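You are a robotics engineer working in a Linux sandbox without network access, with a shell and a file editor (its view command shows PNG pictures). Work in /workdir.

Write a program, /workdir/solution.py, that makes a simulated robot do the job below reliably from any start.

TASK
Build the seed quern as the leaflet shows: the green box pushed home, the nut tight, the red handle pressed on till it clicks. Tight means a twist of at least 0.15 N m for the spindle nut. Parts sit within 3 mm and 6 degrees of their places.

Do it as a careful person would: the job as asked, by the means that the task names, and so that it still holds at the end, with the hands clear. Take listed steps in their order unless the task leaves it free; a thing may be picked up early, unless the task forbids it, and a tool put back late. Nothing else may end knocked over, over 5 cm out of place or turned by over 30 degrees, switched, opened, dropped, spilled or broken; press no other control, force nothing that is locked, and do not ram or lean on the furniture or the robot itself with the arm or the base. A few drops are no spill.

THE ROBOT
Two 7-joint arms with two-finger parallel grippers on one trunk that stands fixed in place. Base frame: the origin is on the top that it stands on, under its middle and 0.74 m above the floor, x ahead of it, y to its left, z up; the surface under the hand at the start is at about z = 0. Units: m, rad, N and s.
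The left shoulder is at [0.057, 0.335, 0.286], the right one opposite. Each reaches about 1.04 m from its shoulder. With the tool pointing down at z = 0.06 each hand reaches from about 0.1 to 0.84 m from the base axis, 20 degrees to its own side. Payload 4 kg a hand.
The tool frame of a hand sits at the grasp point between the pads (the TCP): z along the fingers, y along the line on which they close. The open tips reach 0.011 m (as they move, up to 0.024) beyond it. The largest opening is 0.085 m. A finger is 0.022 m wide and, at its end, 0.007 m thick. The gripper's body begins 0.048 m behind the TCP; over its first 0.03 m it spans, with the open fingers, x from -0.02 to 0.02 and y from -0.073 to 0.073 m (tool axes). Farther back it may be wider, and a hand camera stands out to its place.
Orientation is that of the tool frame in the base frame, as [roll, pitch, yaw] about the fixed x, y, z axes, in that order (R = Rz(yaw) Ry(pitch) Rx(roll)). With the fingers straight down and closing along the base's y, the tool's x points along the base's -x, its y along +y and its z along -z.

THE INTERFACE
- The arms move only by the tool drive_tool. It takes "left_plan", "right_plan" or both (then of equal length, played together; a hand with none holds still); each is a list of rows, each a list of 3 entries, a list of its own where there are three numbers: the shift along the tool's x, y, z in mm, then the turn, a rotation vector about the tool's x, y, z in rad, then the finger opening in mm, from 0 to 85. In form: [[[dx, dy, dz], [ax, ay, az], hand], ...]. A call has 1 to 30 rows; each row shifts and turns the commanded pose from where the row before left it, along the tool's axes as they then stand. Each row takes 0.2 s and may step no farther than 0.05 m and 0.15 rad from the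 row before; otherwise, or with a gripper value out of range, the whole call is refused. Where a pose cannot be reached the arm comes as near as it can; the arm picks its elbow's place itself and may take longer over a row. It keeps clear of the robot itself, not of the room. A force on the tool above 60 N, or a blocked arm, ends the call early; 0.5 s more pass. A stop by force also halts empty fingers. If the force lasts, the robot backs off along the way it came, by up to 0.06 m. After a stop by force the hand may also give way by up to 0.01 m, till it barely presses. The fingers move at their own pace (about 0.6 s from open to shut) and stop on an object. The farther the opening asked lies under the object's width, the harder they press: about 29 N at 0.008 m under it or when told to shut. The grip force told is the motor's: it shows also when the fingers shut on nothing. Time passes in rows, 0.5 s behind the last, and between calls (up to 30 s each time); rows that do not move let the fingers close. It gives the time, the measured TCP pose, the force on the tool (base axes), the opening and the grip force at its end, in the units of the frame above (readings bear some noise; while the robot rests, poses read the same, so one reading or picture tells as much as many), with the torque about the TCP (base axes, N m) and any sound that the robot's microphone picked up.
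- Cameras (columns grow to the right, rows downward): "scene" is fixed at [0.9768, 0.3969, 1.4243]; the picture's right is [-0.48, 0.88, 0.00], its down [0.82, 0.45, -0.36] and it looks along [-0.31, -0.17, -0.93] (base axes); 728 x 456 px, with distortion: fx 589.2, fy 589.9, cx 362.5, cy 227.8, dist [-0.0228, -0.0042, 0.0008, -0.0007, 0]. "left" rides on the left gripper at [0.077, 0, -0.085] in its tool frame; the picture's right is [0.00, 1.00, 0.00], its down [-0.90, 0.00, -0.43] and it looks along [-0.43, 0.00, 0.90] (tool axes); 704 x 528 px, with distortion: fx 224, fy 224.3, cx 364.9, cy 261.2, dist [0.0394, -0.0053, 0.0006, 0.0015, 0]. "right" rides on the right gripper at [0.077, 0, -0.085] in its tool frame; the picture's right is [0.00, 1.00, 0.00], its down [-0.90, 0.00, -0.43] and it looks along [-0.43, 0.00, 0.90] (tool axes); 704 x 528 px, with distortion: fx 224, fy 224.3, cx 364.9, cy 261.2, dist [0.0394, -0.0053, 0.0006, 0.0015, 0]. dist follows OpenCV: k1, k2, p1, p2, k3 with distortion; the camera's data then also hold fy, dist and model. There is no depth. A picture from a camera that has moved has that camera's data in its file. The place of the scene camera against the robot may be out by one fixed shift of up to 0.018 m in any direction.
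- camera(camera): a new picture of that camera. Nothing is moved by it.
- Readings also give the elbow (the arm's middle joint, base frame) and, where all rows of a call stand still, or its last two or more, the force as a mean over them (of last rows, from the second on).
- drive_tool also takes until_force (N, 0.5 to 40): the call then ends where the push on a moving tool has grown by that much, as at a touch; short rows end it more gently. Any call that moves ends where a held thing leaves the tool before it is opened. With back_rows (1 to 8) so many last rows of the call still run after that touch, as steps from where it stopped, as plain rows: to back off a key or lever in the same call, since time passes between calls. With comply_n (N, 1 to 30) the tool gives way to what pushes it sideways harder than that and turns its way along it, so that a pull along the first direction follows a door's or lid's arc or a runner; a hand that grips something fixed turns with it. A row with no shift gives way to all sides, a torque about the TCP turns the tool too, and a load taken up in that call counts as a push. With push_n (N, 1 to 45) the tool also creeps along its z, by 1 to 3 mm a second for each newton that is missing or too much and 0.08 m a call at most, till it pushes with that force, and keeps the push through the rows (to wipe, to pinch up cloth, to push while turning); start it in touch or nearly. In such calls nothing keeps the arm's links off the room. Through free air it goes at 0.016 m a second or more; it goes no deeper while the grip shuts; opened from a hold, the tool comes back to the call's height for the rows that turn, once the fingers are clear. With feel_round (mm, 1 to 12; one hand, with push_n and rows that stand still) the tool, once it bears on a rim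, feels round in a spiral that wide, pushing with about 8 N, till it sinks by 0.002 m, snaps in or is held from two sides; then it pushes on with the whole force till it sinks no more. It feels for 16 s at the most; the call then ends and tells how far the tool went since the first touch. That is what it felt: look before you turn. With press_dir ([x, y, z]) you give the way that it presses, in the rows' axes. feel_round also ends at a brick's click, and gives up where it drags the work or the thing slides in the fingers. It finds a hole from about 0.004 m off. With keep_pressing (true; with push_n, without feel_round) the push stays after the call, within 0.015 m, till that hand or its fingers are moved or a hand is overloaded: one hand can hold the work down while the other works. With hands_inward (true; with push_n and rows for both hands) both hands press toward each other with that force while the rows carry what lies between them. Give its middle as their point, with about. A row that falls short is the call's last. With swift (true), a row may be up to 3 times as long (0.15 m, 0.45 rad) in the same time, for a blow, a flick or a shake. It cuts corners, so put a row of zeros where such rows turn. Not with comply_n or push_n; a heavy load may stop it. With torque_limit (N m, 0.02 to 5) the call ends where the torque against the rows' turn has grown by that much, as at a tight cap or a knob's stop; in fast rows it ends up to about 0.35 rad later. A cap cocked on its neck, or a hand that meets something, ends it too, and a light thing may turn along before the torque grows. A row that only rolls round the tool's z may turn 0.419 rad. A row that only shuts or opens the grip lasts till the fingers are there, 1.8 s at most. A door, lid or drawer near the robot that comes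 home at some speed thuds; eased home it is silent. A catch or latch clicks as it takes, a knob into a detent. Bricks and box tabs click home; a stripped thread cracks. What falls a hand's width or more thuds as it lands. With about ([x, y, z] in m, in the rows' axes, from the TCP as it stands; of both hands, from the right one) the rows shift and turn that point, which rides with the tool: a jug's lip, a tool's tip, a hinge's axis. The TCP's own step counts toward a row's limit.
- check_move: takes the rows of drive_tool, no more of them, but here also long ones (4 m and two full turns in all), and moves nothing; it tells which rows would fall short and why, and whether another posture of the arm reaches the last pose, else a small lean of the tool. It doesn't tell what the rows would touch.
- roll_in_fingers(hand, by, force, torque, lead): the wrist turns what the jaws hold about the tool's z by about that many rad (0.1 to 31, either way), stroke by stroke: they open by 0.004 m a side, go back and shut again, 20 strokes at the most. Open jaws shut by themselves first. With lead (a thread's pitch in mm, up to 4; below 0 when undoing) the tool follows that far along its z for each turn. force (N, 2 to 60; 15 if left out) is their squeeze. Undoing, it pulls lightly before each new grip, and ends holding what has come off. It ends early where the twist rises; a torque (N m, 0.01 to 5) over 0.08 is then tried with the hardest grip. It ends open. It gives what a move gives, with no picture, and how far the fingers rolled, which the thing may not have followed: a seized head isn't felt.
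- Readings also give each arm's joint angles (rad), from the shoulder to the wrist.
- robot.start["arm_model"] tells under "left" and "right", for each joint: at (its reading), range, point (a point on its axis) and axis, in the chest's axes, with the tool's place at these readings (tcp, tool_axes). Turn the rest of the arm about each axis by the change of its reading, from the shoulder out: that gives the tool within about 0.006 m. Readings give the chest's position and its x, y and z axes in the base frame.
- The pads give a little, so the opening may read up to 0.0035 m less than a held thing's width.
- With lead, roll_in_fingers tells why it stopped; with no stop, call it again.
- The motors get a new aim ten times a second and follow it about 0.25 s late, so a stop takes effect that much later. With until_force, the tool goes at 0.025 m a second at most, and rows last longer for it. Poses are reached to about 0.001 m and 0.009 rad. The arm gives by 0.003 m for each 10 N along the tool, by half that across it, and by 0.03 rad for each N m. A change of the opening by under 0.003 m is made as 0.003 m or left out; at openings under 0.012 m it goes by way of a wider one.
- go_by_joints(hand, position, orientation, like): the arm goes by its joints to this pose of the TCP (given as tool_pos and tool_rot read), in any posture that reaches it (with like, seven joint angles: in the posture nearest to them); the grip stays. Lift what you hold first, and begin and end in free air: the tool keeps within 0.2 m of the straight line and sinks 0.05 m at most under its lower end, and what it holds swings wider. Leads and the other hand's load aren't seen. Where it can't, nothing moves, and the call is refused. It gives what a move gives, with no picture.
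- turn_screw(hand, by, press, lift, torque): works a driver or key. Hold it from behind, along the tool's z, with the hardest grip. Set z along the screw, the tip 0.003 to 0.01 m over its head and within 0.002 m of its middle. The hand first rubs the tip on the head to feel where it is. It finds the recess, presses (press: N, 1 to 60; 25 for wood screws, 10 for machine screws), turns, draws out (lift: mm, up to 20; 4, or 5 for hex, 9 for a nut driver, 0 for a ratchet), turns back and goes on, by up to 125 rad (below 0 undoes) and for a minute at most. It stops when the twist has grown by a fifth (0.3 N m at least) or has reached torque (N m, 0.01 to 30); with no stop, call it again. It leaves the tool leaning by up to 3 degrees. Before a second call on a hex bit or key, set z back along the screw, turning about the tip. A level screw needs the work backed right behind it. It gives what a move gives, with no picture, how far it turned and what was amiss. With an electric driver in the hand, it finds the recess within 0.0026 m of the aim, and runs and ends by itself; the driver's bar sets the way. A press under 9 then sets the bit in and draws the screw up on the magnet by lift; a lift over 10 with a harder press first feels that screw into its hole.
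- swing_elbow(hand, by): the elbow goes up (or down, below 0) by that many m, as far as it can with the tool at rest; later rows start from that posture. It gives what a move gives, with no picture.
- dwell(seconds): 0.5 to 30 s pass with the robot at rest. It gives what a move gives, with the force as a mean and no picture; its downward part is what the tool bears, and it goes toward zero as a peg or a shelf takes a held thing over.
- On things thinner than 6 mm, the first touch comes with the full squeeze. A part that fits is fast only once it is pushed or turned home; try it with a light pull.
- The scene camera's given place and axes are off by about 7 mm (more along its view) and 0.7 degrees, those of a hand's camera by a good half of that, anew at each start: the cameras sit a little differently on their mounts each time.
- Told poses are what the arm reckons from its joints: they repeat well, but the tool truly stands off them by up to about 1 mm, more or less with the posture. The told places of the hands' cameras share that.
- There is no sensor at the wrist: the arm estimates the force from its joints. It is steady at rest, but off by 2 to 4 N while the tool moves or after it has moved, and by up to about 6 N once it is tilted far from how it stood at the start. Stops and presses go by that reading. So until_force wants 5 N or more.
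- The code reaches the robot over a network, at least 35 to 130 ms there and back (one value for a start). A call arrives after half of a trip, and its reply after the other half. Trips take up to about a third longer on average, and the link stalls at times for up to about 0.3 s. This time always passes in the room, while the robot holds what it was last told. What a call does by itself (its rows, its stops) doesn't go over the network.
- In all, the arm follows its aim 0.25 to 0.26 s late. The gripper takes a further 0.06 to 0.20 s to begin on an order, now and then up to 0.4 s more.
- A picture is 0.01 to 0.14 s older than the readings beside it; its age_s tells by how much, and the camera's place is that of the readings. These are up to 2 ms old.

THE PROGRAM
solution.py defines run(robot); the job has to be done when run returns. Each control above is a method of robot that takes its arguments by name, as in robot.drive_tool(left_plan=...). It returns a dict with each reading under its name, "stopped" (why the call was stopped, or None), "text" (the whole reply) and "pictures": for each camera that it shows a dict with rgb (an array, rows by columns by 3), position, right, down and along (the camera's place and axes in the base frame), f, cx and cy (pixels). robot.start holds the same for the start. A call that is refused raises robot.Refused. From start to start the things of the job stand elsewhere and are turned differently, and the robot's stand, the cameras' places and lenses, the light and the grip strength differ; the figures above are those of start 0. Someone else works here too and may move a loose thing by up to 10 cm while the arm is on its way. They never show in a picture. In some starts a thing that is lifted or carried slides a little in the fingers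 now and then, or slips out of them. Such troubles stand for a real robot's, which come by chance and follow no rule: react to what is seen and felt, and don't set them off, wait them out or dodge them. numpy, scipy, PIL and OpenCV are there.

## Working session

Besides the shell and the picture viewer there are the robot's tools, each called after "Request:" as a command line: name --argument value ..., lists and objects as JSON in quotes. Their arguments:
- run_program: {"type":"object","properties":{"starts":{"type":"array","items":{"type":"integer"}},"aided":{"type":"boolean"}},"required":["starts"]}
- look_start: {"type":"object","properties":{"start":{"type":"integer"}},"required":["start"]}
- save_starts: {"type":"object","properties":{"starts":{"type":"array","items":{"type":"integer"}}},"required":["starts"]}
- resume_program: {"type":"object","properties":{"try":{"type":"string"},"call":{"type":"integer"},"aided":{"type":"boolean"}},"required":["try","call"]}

Start 0 reads:
t: 0.0
left_tool_pos: [0.4116, 0.204, 0.3443]
left_tool_rot: [-3.142, 0.002, 3.141]
left_ft_force: [0.0, 0.0, 0.0]
left_moment: [0.0, 0.0, 0.0]
left_finger_gap: 0.0851
left_grasp_force: 0.1
left_joint angles: [-0.515, 0.33, -1.168, 1.55, 0.305, 1.463, 2.475]
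left_elbow: [0.1688, 0.4021, 0.6859]
right_tool_pos: [0.4317, -0.1589, 0.3261]
right_tool_rot: [3.141, 0.002, 3.142]
right_ft_force: [0.0, 0.0, 0.0]
right_moment: [0.0, 0.0, 0.0]
right_finger_gap: 0.0851
right_grasp_force: 0.1
right_joint angles: [-0.112, 0.323, -0.747, 1.501, 0.222, 1.403, 2.494]
right_elbow: [0.188, -0.3511, 0.6858]
chest position: [-0.0002, 0.0001, 0.2856]
chest axes: [[1.0, 0.0, 0.0], [0.0, 1.0, 0.0], [0.0, 0.0, 1.0]]
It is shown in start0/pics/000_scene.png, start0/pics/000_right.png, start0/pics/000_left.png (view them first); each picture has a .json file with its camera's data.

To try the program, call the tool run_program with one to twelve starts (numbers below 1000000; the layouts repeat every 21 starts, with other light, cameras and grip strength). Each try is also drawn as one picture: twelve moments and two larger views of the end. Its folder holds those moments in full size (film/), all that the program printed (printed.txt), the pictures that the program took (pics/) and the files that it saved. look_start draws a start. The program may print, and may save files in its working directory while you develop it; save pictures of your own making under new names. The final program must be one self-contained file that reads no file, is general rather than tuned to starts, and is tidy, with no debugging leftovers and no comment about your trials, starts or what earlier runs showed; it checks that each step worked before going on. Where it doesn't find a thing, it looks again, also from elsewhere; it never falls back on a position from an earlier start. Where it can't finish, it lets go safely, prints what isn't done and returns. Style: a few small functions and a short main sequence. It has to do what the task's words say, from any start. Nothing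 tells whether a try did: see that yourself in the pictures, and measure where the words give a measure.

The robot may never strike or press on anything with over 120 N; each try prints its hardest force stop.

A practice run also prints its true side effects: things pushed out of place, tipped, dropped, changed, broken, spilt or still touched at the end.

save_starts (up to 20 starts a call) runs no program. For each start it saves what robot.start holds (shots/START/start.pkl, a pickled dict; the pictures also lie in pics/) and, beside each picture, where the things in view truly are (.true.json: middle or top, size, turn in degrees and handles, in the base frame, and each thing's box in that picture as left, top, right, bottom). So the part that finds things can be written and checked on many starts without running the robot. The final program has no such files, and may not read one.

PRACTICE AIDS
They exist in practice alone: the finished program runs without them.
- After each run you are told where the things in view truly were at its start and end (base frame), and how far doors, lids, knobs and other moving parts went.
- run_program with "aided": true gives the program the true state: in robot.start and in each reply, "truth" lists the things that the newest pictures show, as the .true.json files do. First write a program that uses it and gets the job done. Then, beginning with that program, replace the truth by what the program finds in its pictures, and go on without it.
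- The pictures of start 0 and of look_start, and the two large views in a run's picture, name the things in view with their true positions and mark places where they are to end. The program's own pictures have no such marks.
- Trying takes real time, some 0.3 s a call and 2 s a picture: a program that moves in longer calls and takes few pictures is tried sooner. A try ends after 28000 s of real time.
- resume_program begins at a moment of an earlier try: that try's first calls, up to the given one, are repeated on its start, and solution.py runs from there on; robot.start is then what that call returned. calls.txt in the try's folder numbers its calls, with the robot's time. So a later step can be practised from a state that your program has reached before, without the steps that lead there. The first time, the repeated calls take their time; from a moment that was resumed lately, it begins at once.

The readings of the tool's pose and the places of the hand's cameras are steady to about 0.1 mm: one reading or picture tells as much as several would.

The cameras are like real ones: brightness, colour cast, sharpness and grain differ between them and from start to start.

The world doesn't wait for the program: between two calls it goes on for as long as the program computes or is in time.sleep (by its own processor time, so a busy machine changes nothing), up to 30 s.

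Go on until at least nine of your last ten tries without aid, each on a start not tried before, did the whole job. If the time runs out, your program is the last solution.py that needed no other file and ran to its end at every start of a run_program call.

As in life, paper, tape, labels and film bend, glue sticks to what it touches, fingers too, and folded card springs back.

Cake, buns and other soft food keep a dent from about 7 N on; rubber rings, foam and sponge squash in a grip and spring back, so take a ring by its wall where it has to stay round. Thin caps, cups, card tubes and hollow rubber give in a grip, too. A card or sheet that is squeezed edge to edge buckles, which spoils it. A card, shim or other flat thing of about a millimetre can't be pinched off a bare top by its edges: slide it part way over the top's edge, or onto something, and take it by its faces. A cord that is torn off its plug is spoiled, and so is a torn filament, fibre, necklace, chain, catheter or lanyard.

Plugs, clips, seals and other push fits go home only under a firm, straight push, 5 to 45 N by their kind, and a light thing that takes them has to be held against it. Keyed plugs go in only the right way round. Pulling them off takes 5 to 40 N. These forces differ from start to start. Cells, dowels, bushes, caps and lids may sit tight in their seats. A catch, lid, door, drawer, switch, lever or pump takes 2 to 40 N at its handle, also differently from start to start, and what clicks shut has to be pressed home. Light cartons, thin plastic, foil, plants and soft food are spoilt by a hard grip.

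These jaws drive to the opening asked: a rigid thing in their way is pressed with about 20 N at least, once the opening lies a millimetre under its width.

```bash
cd /workdir; ls -laR . | head -50; for f in start0/pics/*.json; do echo $f; cat $f; echo; done; nproc; free -g; python3 -c "import cv2, scipy, numpy; print(cv2.__version__, scipy.__version__, numpy.__version__)"
```

```text
.:
total 16
drwxr-xr-x  4 agent agent 4096 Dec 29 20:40 .
drwxr-xr-x 22 root  root  4096 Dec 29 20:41 ..
drwxr-xr-x  2 agent agent 4096 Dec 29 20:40 pics
drwxr-xr-x  3 agent agent 4096 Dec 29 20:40 start0

./pics:
total 8
drwxr-xr-x 2 agent agent 4096 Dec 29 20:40 .
drwxr-xr-x 4 agent agent 4096 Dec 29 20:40 ..

./start0:
total 12
drwxr-xr-x 3 agent agent 4096 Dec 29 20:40 .
drwxr-xr-x 4 agent agent 4096 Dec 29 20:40 ..
drwxr-xr-x 2 agent agent 4096 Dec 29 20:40 pics

./start0/pics:
total 1640
drwxr-xr-x 2 agent agent   4096 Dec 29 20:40 .
drwxr-xr-x 3 agent agent   4096 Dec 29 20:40 ..
-rw-r--r-- 1 agent agent    274 Jan  1  1970 000_left.json
-rw-r--r-- 1 agent agent 534230 Jan  1  1970 000_left.png
-rw-r--r-- 1 agent agent    275 Jan  1  1970 000_right.json
-rw-r--r-- 1 agent agent 503512 Jan  1  1970 000_right.png
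-rw-r--r-- 1 agent agent    278 Jan  1  1970 000_scene.json
-rw-r--r-- 1 agent agent 615782 Jan  1  1970 000_scene.png
start0/pics/000_left.json
{"position": [0.3344, 0.2033, 0.4287], "right": [-0.0002, 1.0, -0.0013], "down": [0.9019, 0.0008, 0.4319], "along": [0.4319, -0.001, -0.9019], "f": 224.0, "cx": 364.9, "cy": 261.2, "fy": 224.3, "dist": [0.0394, -0.0053, 0.0006, 0.0015, 0], "model": "radial", "age_s": 0.089}
start0/pics/000_right.json
{"position": [0.355, -0.1581, 0.4109], "right": [0.0007, 1.0, -0.0002], "down": [0.9019, -0.0005, 0.4321], "along": [0.4321, -0.0005, -0.9019], "f": 224.0, "cx": 364.9, "cy": 261.2, "fy": 224.3, "dist": [0.0394, -0.0053, 0.0006, 0.0015, 0], "model": "radial", "age_s": 0.106}
start0/pics/000_scene.json
{"position": [0.9768, 0.3969, 1.4243], "right": [-0.4821, 0.8761, 0.0], "down": [0.8185, 0.4504, -0.3566], "along": [-0.3124, -0.1719, -0.9343], "f": 589.2, "cx": 362.5, "cy": 227.8, "fy": 589.9, "dist": [-0.0228, -0.0042, 0.0008, -0.0007, 0], "model": "radial", "age_s": 0.086}
2
               total        used        free      shared  buff/cache   available
Mem:               3           0           3           0           0           3
Swap:              0           0           0
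4.12.0 1.16.1 2.3.5
```

View /workdir/start0/pics/000_scene.png

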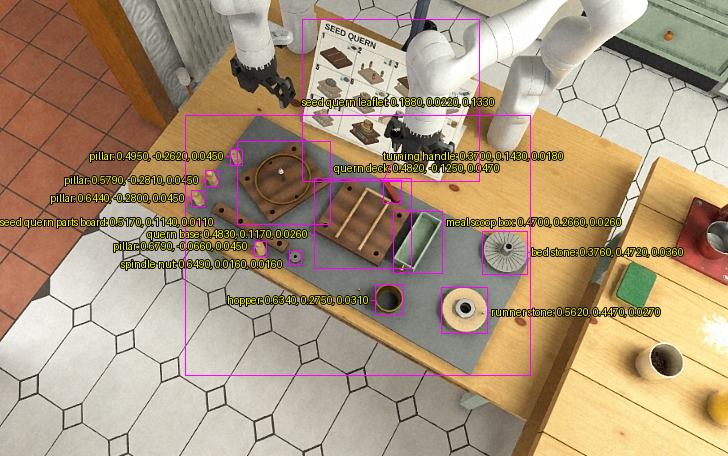

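View /workdir/start0/pics/000_right.png

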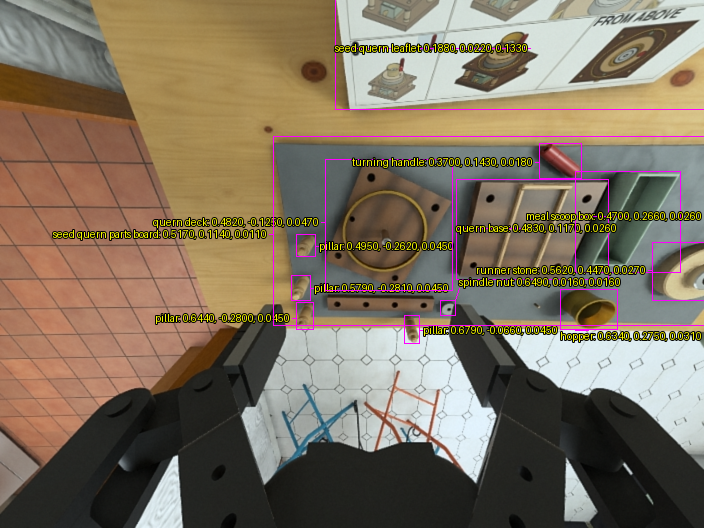

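View /workdir/start0/pics/000_left.png

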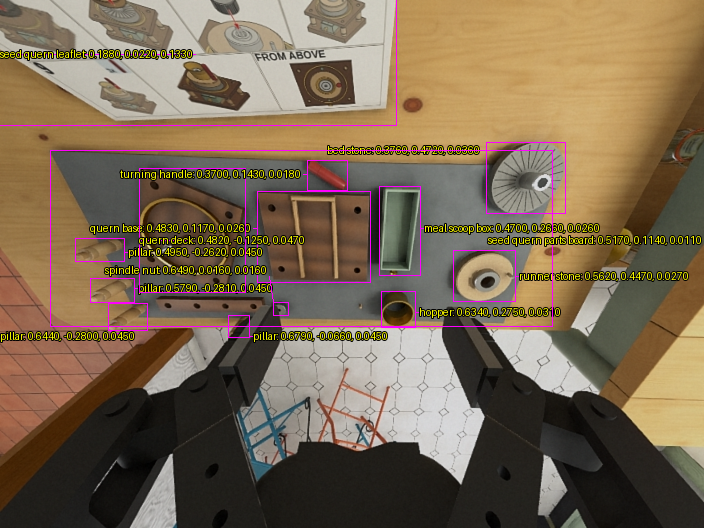

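Request:
save_starts --starts '[0,1,2,3,4,5,6,7,8,9,10,11,12,13,14,15,16,17,18,19]'

```text
shots/0: start.pkl, pics/000_scene.true.json, pics/000_right.true.json, pics/000_left.true.json
shots/1: start.pkl, pics/000_scene.true.json, pics/000_right.true.json, pics/000_left.true.json
shots/2: start.pkl, pics/000_scene.true.json, pics/000_right.true.json, pics/000_left.true.json
shots/3: start.pkl, pics/000_scene.true.json, pics/000_right.true.json, pics/000_left.true.json
shots/4: start.pkl, pics/000_scene.true.json, pics/000_right.true.json, pics/000_left.true.json
shots/5: start.pkl, pics/000_scene.true.json, pics/000_right.true.json, pics/000_left.true.json
shots/6: start.pkl, pics/000_scene.true.json, pics/000_right.true.json, pics/000_left.true.json
shots/7: start.pkl, pics/000_scene.true.json, pics/000_right.true.json, pics/000_left.true.json
shots/8: start.pkl, pics/000_scene.true.json, pics/000_right.true.json, pics/000_left.true.json
shots/9: start.pkl, pics/000_scene.true.json, pics/000_right.true.json, pics/000_left.true.json
shots/10: start.pkl, pics/000_scene.true.json, pics/000_right.true.json, pics/000_left.true.json
shots/11: start.pkl, pics/000_scene.true.json, pics/000_right.true.json, pics/000_left.true.json
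shots/12: start.pkl, pics/000_scene.true.json, pics/000_right.true.json, pics/000_left.true.json
shots/13: start.pkl, pics/000_scene.true.json, pics/000_right.true.json, pics/000_left.true.json
shots/14: start.pkl, pics/000_scene.true.json, pics/000_right.true.json, pics/000_left.true.json
shots/15: start.pkl, pics/000_scene.true.json, pics/000_right.true.json, pics/000_left.true.json
shots/16: start.pkl, pics/000_scene.true.json, pics/000_right.true.json, pics/000_left.true.json
shots/17: start.pkl, pics/000_scene.true.json, pics/000_right.true.json, pics/000_left.true.json
shots/18: start.pkl, pics/000_scene.true.json, pics/000_right.true.json, pics/000_left.true.json
shots/19: start.pkl, pics/000_scene.true.json, pics/000_right.true.json, pics/000_left.true.json
```

```bash
cd /workdir; ls -R shots | head -40; cat shots/0/pics/*scene.true.json
```

```text
shots:
0
1
10
11
12
13
14
15
16
17
18
19
2
3
4
5
6
7
8
9

shots/0:
pics
start.pkl

shots/0/pics:
000_left.json
000_left.png
000_left.true.json
000_right.json
000_right.png
000_right.true.json
000_scene.json
000_scene.png
000_scene.true.json

shots/1:
pics
start.pkl
{"time_s": 0.0, "things": [{"name": "quern base", "centre": [0.483, 0.117, 0.026], "size": [0.19, 0.17, 0.034], "yaw": 89.0, "tilt": 0, "foot_top_z": [0.009, 0.043], "box": [314, 178, 411, 268]}, {"name": "pillar", "centre": [0.579, -0.281, 0.045], "size": [0.022, 0.022, 0.072], "yaw": -55.0, "tilt": 0, "foot_top_z": [0.009, 0.081], "box": [205, 170, 218, 186]}, {"name": "pillar", "centre": [0.495, -0.262, 0.045], "size": [0.022, 0.022, 0.072], "yaw": 1.0, "tilt": 0, "foot_top_z": [0.009, 0.081], "box": [230, 149, 242, 165]}, {"name": "pillar", "centre": [0.679, -0.066, 0.045], "size": [0.022, 0.022, 0.072], "yaw": -71.0, "tilt": 0, "foot_top_z": [0.009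, 0.081], "box": [254, 241, 266, 256]}, {"name": "pillar", "centre": [0.644, -0.28, 0.045], "size": [0.022, 0.022, 0.072], "yaw": 98.0, "tilt": 0, "foot_top_z": [0.009, 0.081], "box": [191, 190, 204, 206]}, {"name": "meal scoop box", "centre": [0.47, 0.266, 0.026], "size": [0.058, 0.166, 0.034], "yaw": 89.0, "tilt": 0, "foot_top_z": [0.009, 0.043], "box": [393, 211, 442, 273]}, {"name": "quern deck", "centre": [0.482, -0.125, 0.047], "size": [0.19, 0.16, 0.076], "yaw": 156.0, "tilt": 0, "foot_top_z": [0.009, 0.085], "box": [237, 141, 330, 224]}, {"name": "bed stone", "centre": [0.376, 0.472, 0.036], "size": [0.11, 0.11, 0.053], "yaw": -136.0, "tilt": 0, "foot_top_z": [0.009, 0.062], "box": [482, 231, 527, 274]}, {"name": "runner stone", "centre": [0.562, 0.447, 0.027], "size": [0.11, 0.11, 0.036], "yaw": 105.0, "tilt": 0, "foot_top_z": [0.009, 0.045], "box": [441, 287, 487, 333]}, {"name": "hopper", "centre": [0.634, 0.275, 0.031], "size": [0.068, 0.068, 0.044], "yaw": -32.0, "tilt": 0, "foot_top_z": [0.009, 0.053], "box": [375, 284, 403, 314]}, {"name": "spindle nut", "centre": [0.649, 0.016, 0.016], "size": [0.03, 0.03, 0.013], "yaw": 32.0, "tilt": 0, "foot_top_z": [0.009, 0.022], "box": [289, 251, 301, 264]}, {"name": "turning handle", "centre": [0.37, 0.143, 0.018], "size": [0.018, 0.018, 0.068], "yaw": 63.0, "tilt": 90, "foot_top_z": [0.009, 0.027], "box": [383, 180, 401, 203]}, {"name": "seed quern parts board", "centre": [0.517, 0.114, 0.011], "size": [0.84, 0.34, 0.022], "yaw": 89.0, "tilt": 0, "foot_top_z": [0.0, 0.022], "box": [185, 115, 530, 375]}, {"name": "seed quern leaflet", "centre": [0.188, 0.022, 0.133], "size": [0.42, 0.193, 0.265], "yaw": 93.0, "tilt": 0, "foot_top_z": [0.0, 0.265], "box": [302, 19, 479, 181]}]}
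```

```bash
cd /workdir; cat > sheet.py <<'E'
import cv2,numpy as np,sys
def sheet(files,out,cols=3,scale=1.0):
    ims=[cv2.imread(f) if isinstance(f,str) else f for f in files]
    ims=[cv2.resize(i,None,fx=scale,fy=scale,interpolation=cv2.INTER_AREA if scale<1 else cv2.INTER_CUBIC) for i in ims]
    h=max(i.shape[0] for i in ims);w=max(i.shape[1] for i in ims)
    rows=(len(ims)+cols-1)//cols
    S=np.zeros((rows*h,cols*w,3),np.uint8)
    for k,i in enumerate(ims):
        r,c=divmod(k,cols);S[r*h:r*h+i.shape[0],c*w:c*w+i.shape[1]]=i
    cv2.imwrite(out,S)
if __name__=='__main__':
    sheet(sys.argv[4:],sys.argv[1],int(sys.argv[2]),float(sys.argv[3]))
E
mkdir -p v; python3 sheet.py v/s1.png 3 0.9 shots/{0,1,2,3,4,5,6,7,8}/pics/000_scene.png
python3 - <<'E'
import pickle,json
s=pickle.load(open('shots/0/start.pkl','rb'))
for k,v in s.items():
    if k=='pictures': print({c:list(p.keys()) for c,p in v.items()})
    else: print(k,v)
for i in range(20):
    t=json.load(open(f'shots/{i}/pics/000_scene.true.json'))['things']
    print(i)
    for x in t:
        print('   ',x['name'],x['centre'],x['size'],x['yaw'],x['tilt'],x['foot_top_z'], {k:v for k,v in x.items() if k not in('name','centre','size','yaw','tilt','foot_top_z','box')} or '') if i in (1,2,3) else None
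E
```

```text
stopped None
text t: 0.0
left_tool_pos: [0.4116, 0.204, 0.3443]
left_tool_rot: [-3.142, 0.002, 3.141]
left_ft_force: [0.0, 0.0, 0.0]
left_moment: [0.0, 0.0, 0.0]
left_finger_gap: 0.0851
left_grasp_force: 0.1
left_joint angles: [-0.515, 0.33, -1.168, 1.55, 0.305, 1.463, 2.475]
left_elbow: [0.1688, 0.4021, 0.6859]
right_tool_pos: [0.4317, -0.1589, 0.3261]
right_tool_rot: [3.141, 0.002, 3.142]
right_ft_force: [0.0, 0.0, 0.0]
right_moment: [0.0, 0.0, 0.0]
right_finger_gap: 0.0851
right_grasp_force: 0.1
right_joint angles: [-0.112, 0.323, -0.747, 1.501, 0.222, 1.403, 2.494]
right_elbow: [0.188, -0.3511, 0.6858]
chest position: [-0.0002, 0.0001, 0.2856]
chest axes: [[1.0, 0.0, 0.0], [0.0, 1.0, 0.0], [0.0, 0.0, 1.0]]
t 0.0
left_tool_pos [0.4116, 0.204, 0.3443]
left_tool_rot [-3.142, 0.002, 3.141]
left_ft_force [0.0, 0.0, 0.0]
left_moment [0.0, 0.0, 0.0]
left_finger_gap 0.0851
left_grasp_force 0.1
left_joint angles [-0.515, 0.33, -1.168, 1.55, 0.305, 1.463, 2.475]
left_elbow [0.1688, 0.4021, 0.6859]
right_tool_pos [0.4317, -0.1589, 0.3261]
right_tool_rot [3.141, 0.002, 3.142]
right_ft_force [0.0, 0.0, 0.0]
right_moment [0.0, 0.0, 0.0]
right_finger_gap 0.0851
right_grasp_force 0.1
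right_joint angles [-0.112, 0.323, -0.747, 1.501, 0.222, 1.403, 2.494]
right_elbow [0.188, -0.3511, 0.6858]
chest position [-0.0002, 0.0001, 0.2856]
chest axes [[1.0, 0.0, 0.0], [0.0, 1.0, 0.0], [0.0, 0.0, 1.0]]
{'scene': ['position', 'right', 'down', 'along', 'f', 'cx', 'cy', 'fy', 'dist', 'model', 'age_s', 'rgb'], 'right': ['position', 'right', 'down', 'along', 'f', 'cx', 'cy', 'fy', 'dist', 'model', 'age_s', 'rgb'], 'left': ['position', 'right', 'down', 'along', 'f', 'cx', 'cy', 'fy', 'dist', 'model', 'age_s', 'rgb']}
arm_model {'left': {'at': [-0.51417, 0.33022, -1.16745, 1.54968, 0.30526, 1.46171, 2.47418], 'range': [[-3.05433, 3.05433], [-2.19911, 2.19911], [-3.05433, 3.05433], [0.03491, 2.53073], [-3.05433, 3.05433], [-2.04204, 2.04204], [-3.05433, 3.05433]], 'point': [[0.06, 0.33, -0.1283], [0.0574, 0.3347, 0.0], [0.1136, 0.3738, 0.199], [0.1694, 0.4024, 0.4], [0.3287, 0.2694, 0.3795], [0.4113, 0.2041, 0.3682], [0.4115, 0.2039, 0.2007]], 'axis': [[0.0, 0.0, -1.0], [-0.4918, 0.8707, 0.0], [0.2823, 0.1595, 0.946], [0.5646, 0.7696, -0.2982], [0.7814, -0.6148, -0.1072], [0.6184, 0.7859, 0.0006], [0.0016, -0.0005, -1.0]], 'slides': [False, False, False, False, False, False, False], 'tcp': [0.4117, 0.2038, 0.0587], 'tool_axes': [[-1.0, -0.0007, -0.0016], [-0.0007, 1.0, -0.0005], [0.0016, -0.0005, -1.0]]}, 'right': {'at': [-0.11135, 0.32236, -0.74787, 1.50063, 0.22113, 1.4029, 2.49425], 'range': [[-3.05433, 3.05433], [-2.19911, 2.19911], [-3.05433, 3.05433], [0.03491, 2.53073], [-3.05433, 3.05433], [-2.04204, 2.04204], [-3.05433, 3.05433]], 'point': [[0.06, -0.33, -0.1283], [0.0594, -0.3353, 0.0], [0.1249, -0.3491, 0.1996], [0.1876, -0.3514, 0.4005], [0.348, -0.2224, 0.3674], [0.4313, -0.1592, 0.3499], [0.4315, -0.159, 0.1825]], 'axis': [[0.0, 0.0, 1.0], [0.1111, 0.9938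, 0.0], [-0.3148, 0.0352, -0.9485], [-0.5595, 0.8003, 0.2154], [-0.7869, -0.5946, 0.1652], [-0.603, 0.7977, -0.0009], [-0.0022, -0.0005, 1.0]], 'slides': [False, False, False, False, False, False, False], 'tcp': [0.4318, -0.1589, 0.0404], 'tool_axes': [[-1.0, 0.0001, -0.0022], [0.0001, 1.0, 0.0005], [0.0022, 0.0005, -1.0]]}}
0
1
    quern base [0.497, -0.009, 0.026] [0.19, 0.17, 0.034] 91.0 0 [0.009, 0.043] 
    pillar [0.624, -0.044, 0.045] [0.022, 0.022, 0.072] -145.0 0 [0.009, 0.081] 
    pillar [0.681, -0.383, 0.045] [0.022, 0.022, 0.072] -10.0 0 [0.009, 0.081] 
    pillar [0.627, -0.087, 0.045] [0.022, 0.022, 0.072] 80.0 0 [0.009, 0.081] 
    pillar [0.601, -0.326, 0.045] [0.022, 0.022, 0.072] -142.0 0 [0.009, 0.081] 
    meal scoop box [0.457, 0.15, 0.026] [0.058, 0.166, 0.034] 91.0 0 [0.009, 0.043] 
    quern deck [0.45, -0.295, 0.047] [0.19, 0.16, 0.076] 90.0 0 [0.009, 0.085] 
    bed stone [0.393, 0.299, 0.036] [0.11, 0.11, 0.053] 3.0 0 [0.009, 0.062] 
    runner stone [0.57, 0.369, 0.027] [0.11, 0.11, 0.036] -41.0 0 [0.009, 0.045] 
    hopper [0.636, 0.196, 0.031] [0.068, 0.068, 0.044] -140.0 0 [0.009, 0.053] 
    spindle nut [0.678, -0.058, 0.016] [0.03, 0.03, 0.013] -134.0 0 [0.009, 0.022] 
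    turning handle [0.623, 0.122, 0.018] [0.018, 0.018, 0.068] -80.0 90 [0.009, 0.027] 
    seed quern leaflet [0.203, 0.042, 0.133] [0.42, 0.193, 0.265] 93.0 0 [0.0, 0.265] 
    seed quern parts board [0.517, -0.008, 0.011] [0.84, 0.34, 0.022] 91.0 0 [0.0, 0.022] 
2
    quern base [0.49, 0.014, 0.026] [0.19, 0.17, 0.034] 90.0 0 [0.009, 0.043] 
    pillar [0.475, -0.348, 0.045] [0.022, 0.022, 0.072] 20.0 0 [0.009, 0.081] 
    pillar [0.378, -0.092, 0.045] [0.022, 0.022, 0.072] -127.0 0 [0.009, 0.081] 
    pillar [0.614, -0.398, 0.045] [0.022, 0.022, 0.072] 3.0 0 [0.009, 0.081] 
    pillar [0.536, -0.36, 0.045] [0.022, 0.022, 0.072] -177.0 0 [0.009, 0.081] 
    meal scoop box [0.435, 0.199, 0.026] [0.058, 0.166, 0.034] -133.0 0 [0.009, 0.043] 
    quern deck [0.457, -0.221, 0.047] [0.19, 0.16, 0.076] 90.0 0 [0.009, 0.085] 
    bed stone [0.417, 0.359, 0.036] [0.11, 0.11, 0.053] 165.0 0 [0.009, 0.062] 
    runner stone [0.563, 0.389, 0.027] [0.11, 0.11, 0.036] 93.0 0 [0.009, 0.045] 
    hopper [0.614, 0.18, 0.031] [0.068, 0.068, 0.044] 90.0 0 [0.009, 0.053] 
    spindle nut [0.685, -0.141, 0.014] [0.03, 0.03, 0.013] -180.0 37 [0.0, 0.028] 
    turning handle [0.381, -0.042, 0.018] [0.018, 0.018, 0.068] 96.0 90 [0.009, 0.027] 
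    seed quern parts board [0.51, 0.014, 0.011] [0.84, 0.34, 0.022] 90.0 0 [0.0, 0.022] 
    seed quern leaflet [0.194, 0.028, 0.133] [0.42, 0.193, 0.265] 93.0 0 [0.0, 0.265] 
3
    quern base [0.467, -0.028, 0.026] [0.19, 0.17, 0.034] -178.0 0 [0.009, 0.043] 
    pillar [0.69, -0.317, 0.036] [0.022, 0.022, 0.072] 66.0 0 [0.0, 0.072] 
    pillar [0.586, -0.402, 0.045] [0.022, 0.022, 0.072] -45.0 0 [0.009, 0.081] 
    pillar [0.707, -0.379, 0.012] [0.022, 0.022, 0.072] -66.0 96 [-0.004, 0.029] 
    pillar [0.481, -0.416, 0.045] [0.022, 0.022, 0.072] -36.0 0 [0.009, 0.081] 
    meal scoop box [0.45, 0.106, 0.026] [0.058, 0.166, 0.034] 90.0 0 [0.009, 0.043] 
    quern deck [0.49, -0.243, 0.047] [0.19, 0.16, 0.076] 94.0 0 [0.009, 0.085] 
    bed stone [0.432, 0.273, 0.036] [0.11, 0.11, 0.053] -91.0 0 [0.009, 0.062] 
    runner stone [0.586, 0.273, 0.027] [0.11, 0.11, 0.036] -86.0 0 [0.009, 0.045] 
    hopper [0.688, 0.113, 0.029] [0.068, 0.068, 0.044] 18.0 16 [-0.004, 0.062] 
    spindle nut [0.655, -0.087, 0.016] [0.03, 0.03, 0.013] 100.0 0 [0.009, 0.022] 
    turning handle [0.576, 0.131, 0.018] [0.018, 0.018, 0.068] 130.0 90 [0.007, 0.029] 
    seed quern parts board [0.508, -0.053, 0.011] [0.84, 0.34, 0.022] 90.0 0 [0.0, 0.022] 
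    seed quern leaflet [0.187, -0.031, 0.133] [0.42, 0.193, 0.265] 93.0 0 [0.0, 0.265] 
4
5
6
7
8
9
10
11
12
13
14
15
16
17
18
19
```

View /workdir/v/s1.png

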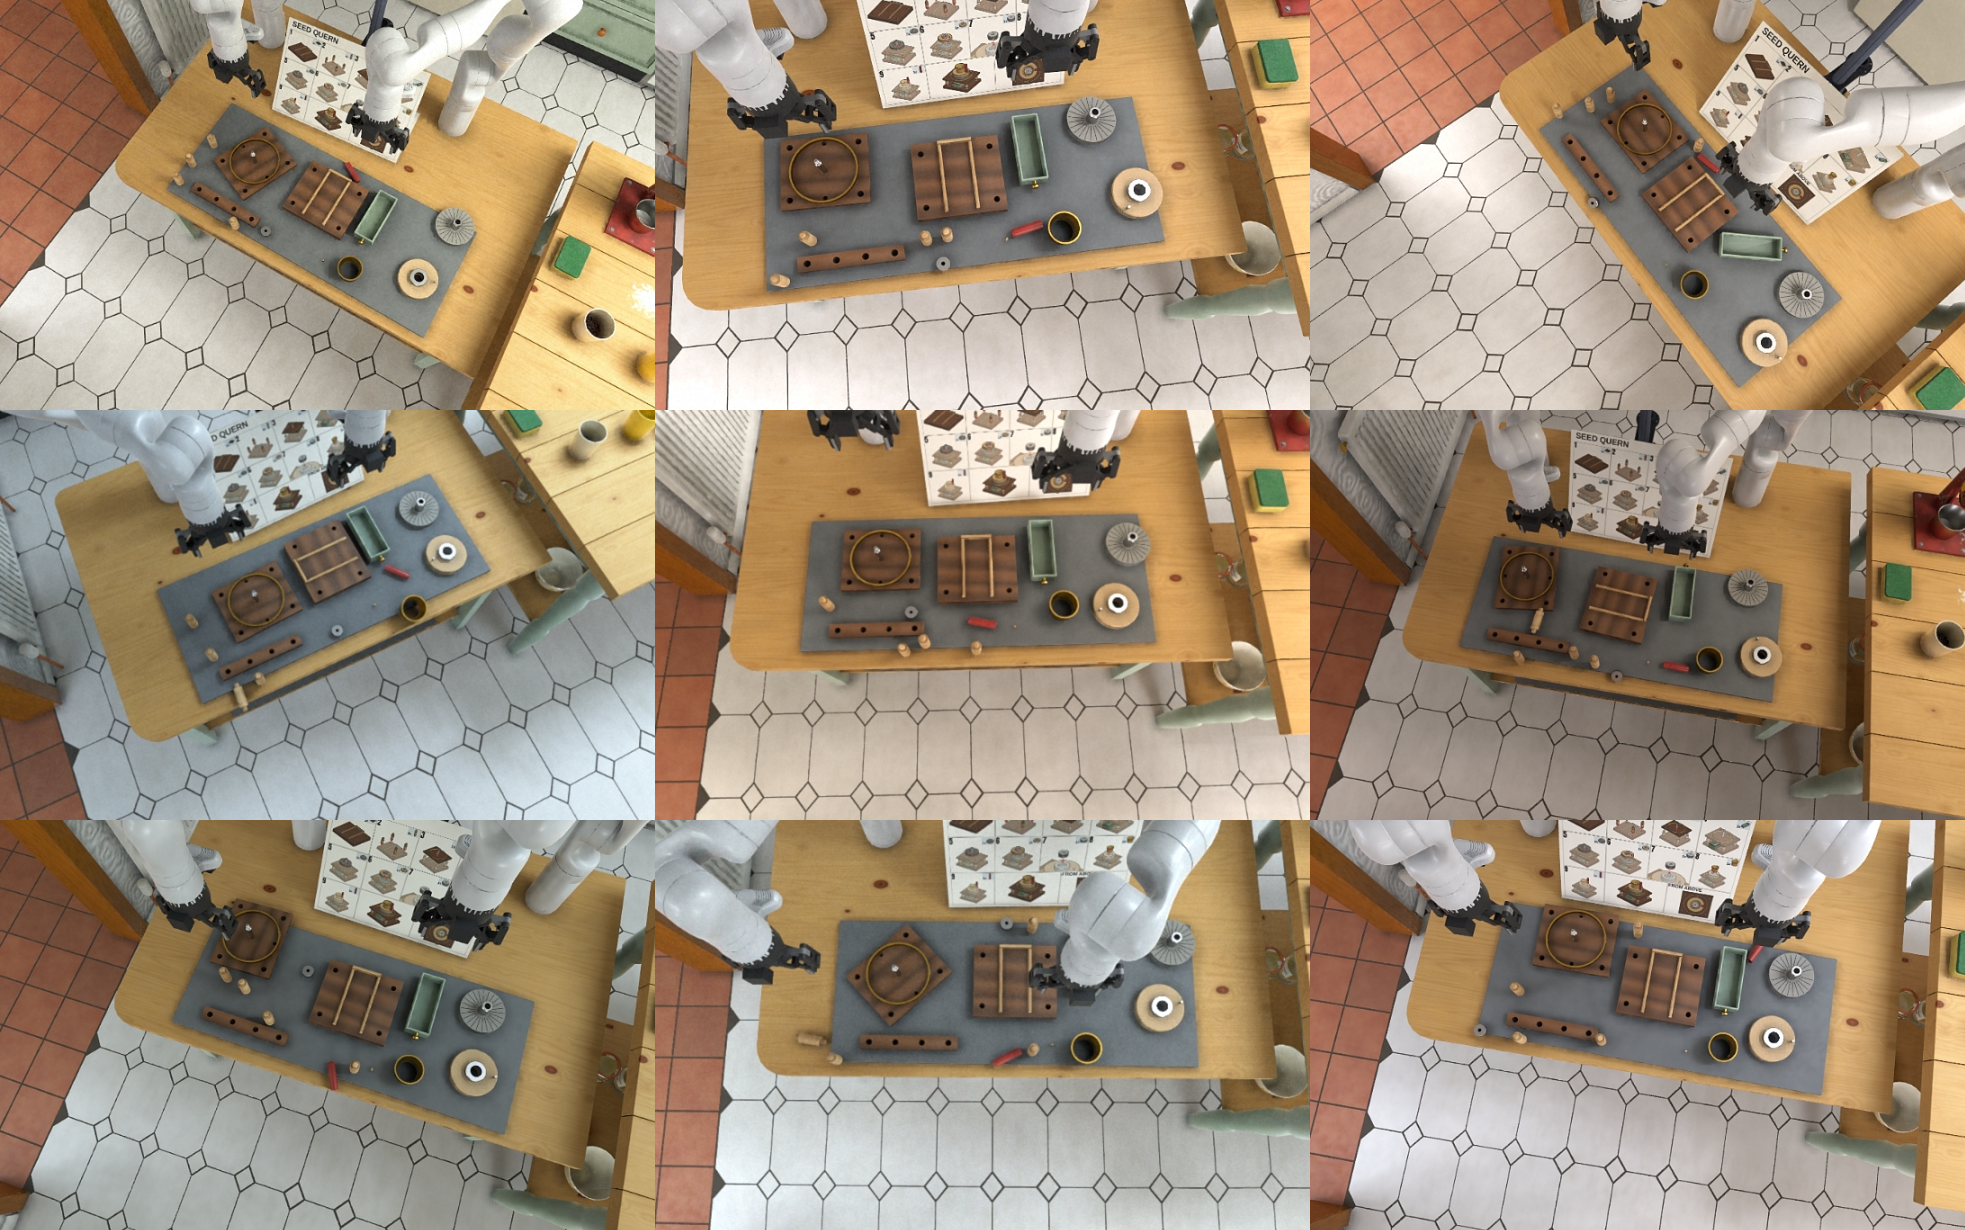

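Request:
save_starts --starts '[20,21,22,23,24,25,26,27,28,29,30,31,32,33,34,35,36,37,38,39]'

```text
shots/20: start.pkl, pics/000_scene.true.json, pics/000_right.true.json, pics/000_left.true.json
shots/21: start.pkl, pics/000_scene.true.json, pics/000_right.true.json, pics/000_left.true.json
shots/22: start.pkl, pics/000_scene.true.json, pics/000_right.true.json, pics/000_left.true.json
shots/23: start.pkl, pics/000_scene.true.json, pics/000_right.true.json, pics/000_left.true.json
shots/24: start.pkl, pics/000_scene.true.json, pics/000_right.true.json, pics/000_left.true.json
shots/25: start.pkl, pics/000_scene.true.json, pics/000_right.true.json, pics/000_left.true.json
shots/26: start.pkl, pics/000_scene.true.json, pics/000_right.true.json, pics/000_left.true.json
shots/27: start.pkl, pics/000_scene.true.json, pics/000_right.true.json, pics/000_left.true.json
shots/28: start.pkl, pics/000_scene.true.json, pics/000_right.true.json, pics/000_left.true.json
shots/29: start.pkl, pics/000_scene.true.json, pics/000_right.true.json, pics/000_left.true.json
shots/30: start.pkl, pics/000_scene.true.json, pics/000_right.true.json, pics/000_left.true.json
shots/31: start.pkl, pics/000_scene.true.json, pics/000_right.true.json, pics/000_left.true.json
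shots/32: start.pkl, pics/000_scene.true.json, pics/000_right.true.json, pics/000_left.true.json
shots/33: start.pkl, pics/000_scene.true.json, pics/000_right.true.json, pics/000_left.true.json
shots/34: start.pkl, pics/000_scene.true.json, pics/000_right.true.json, pics/000_left.true.json
shots/35: start.pkl, pics/000_scene.true.json, pics/000_right.true.json, pics/000_left.true.json
shots/36: start.pkl, pics/000_scene.true.json, pics/000_right.true.json, pics/000_left.true.json
shots/37: start.pkl, pics/000_scene.true.json, pics/000_right.true.json, pics/000_left.true.json
shots/38: start.pkl, pics/000_scene.true.json, pics/000_right.true.json, pics/000_left.true.json
shots/39: start.pkl, pics/000_scene.true.json, pics/000_right.true.json, pics/000_left.true.json
```

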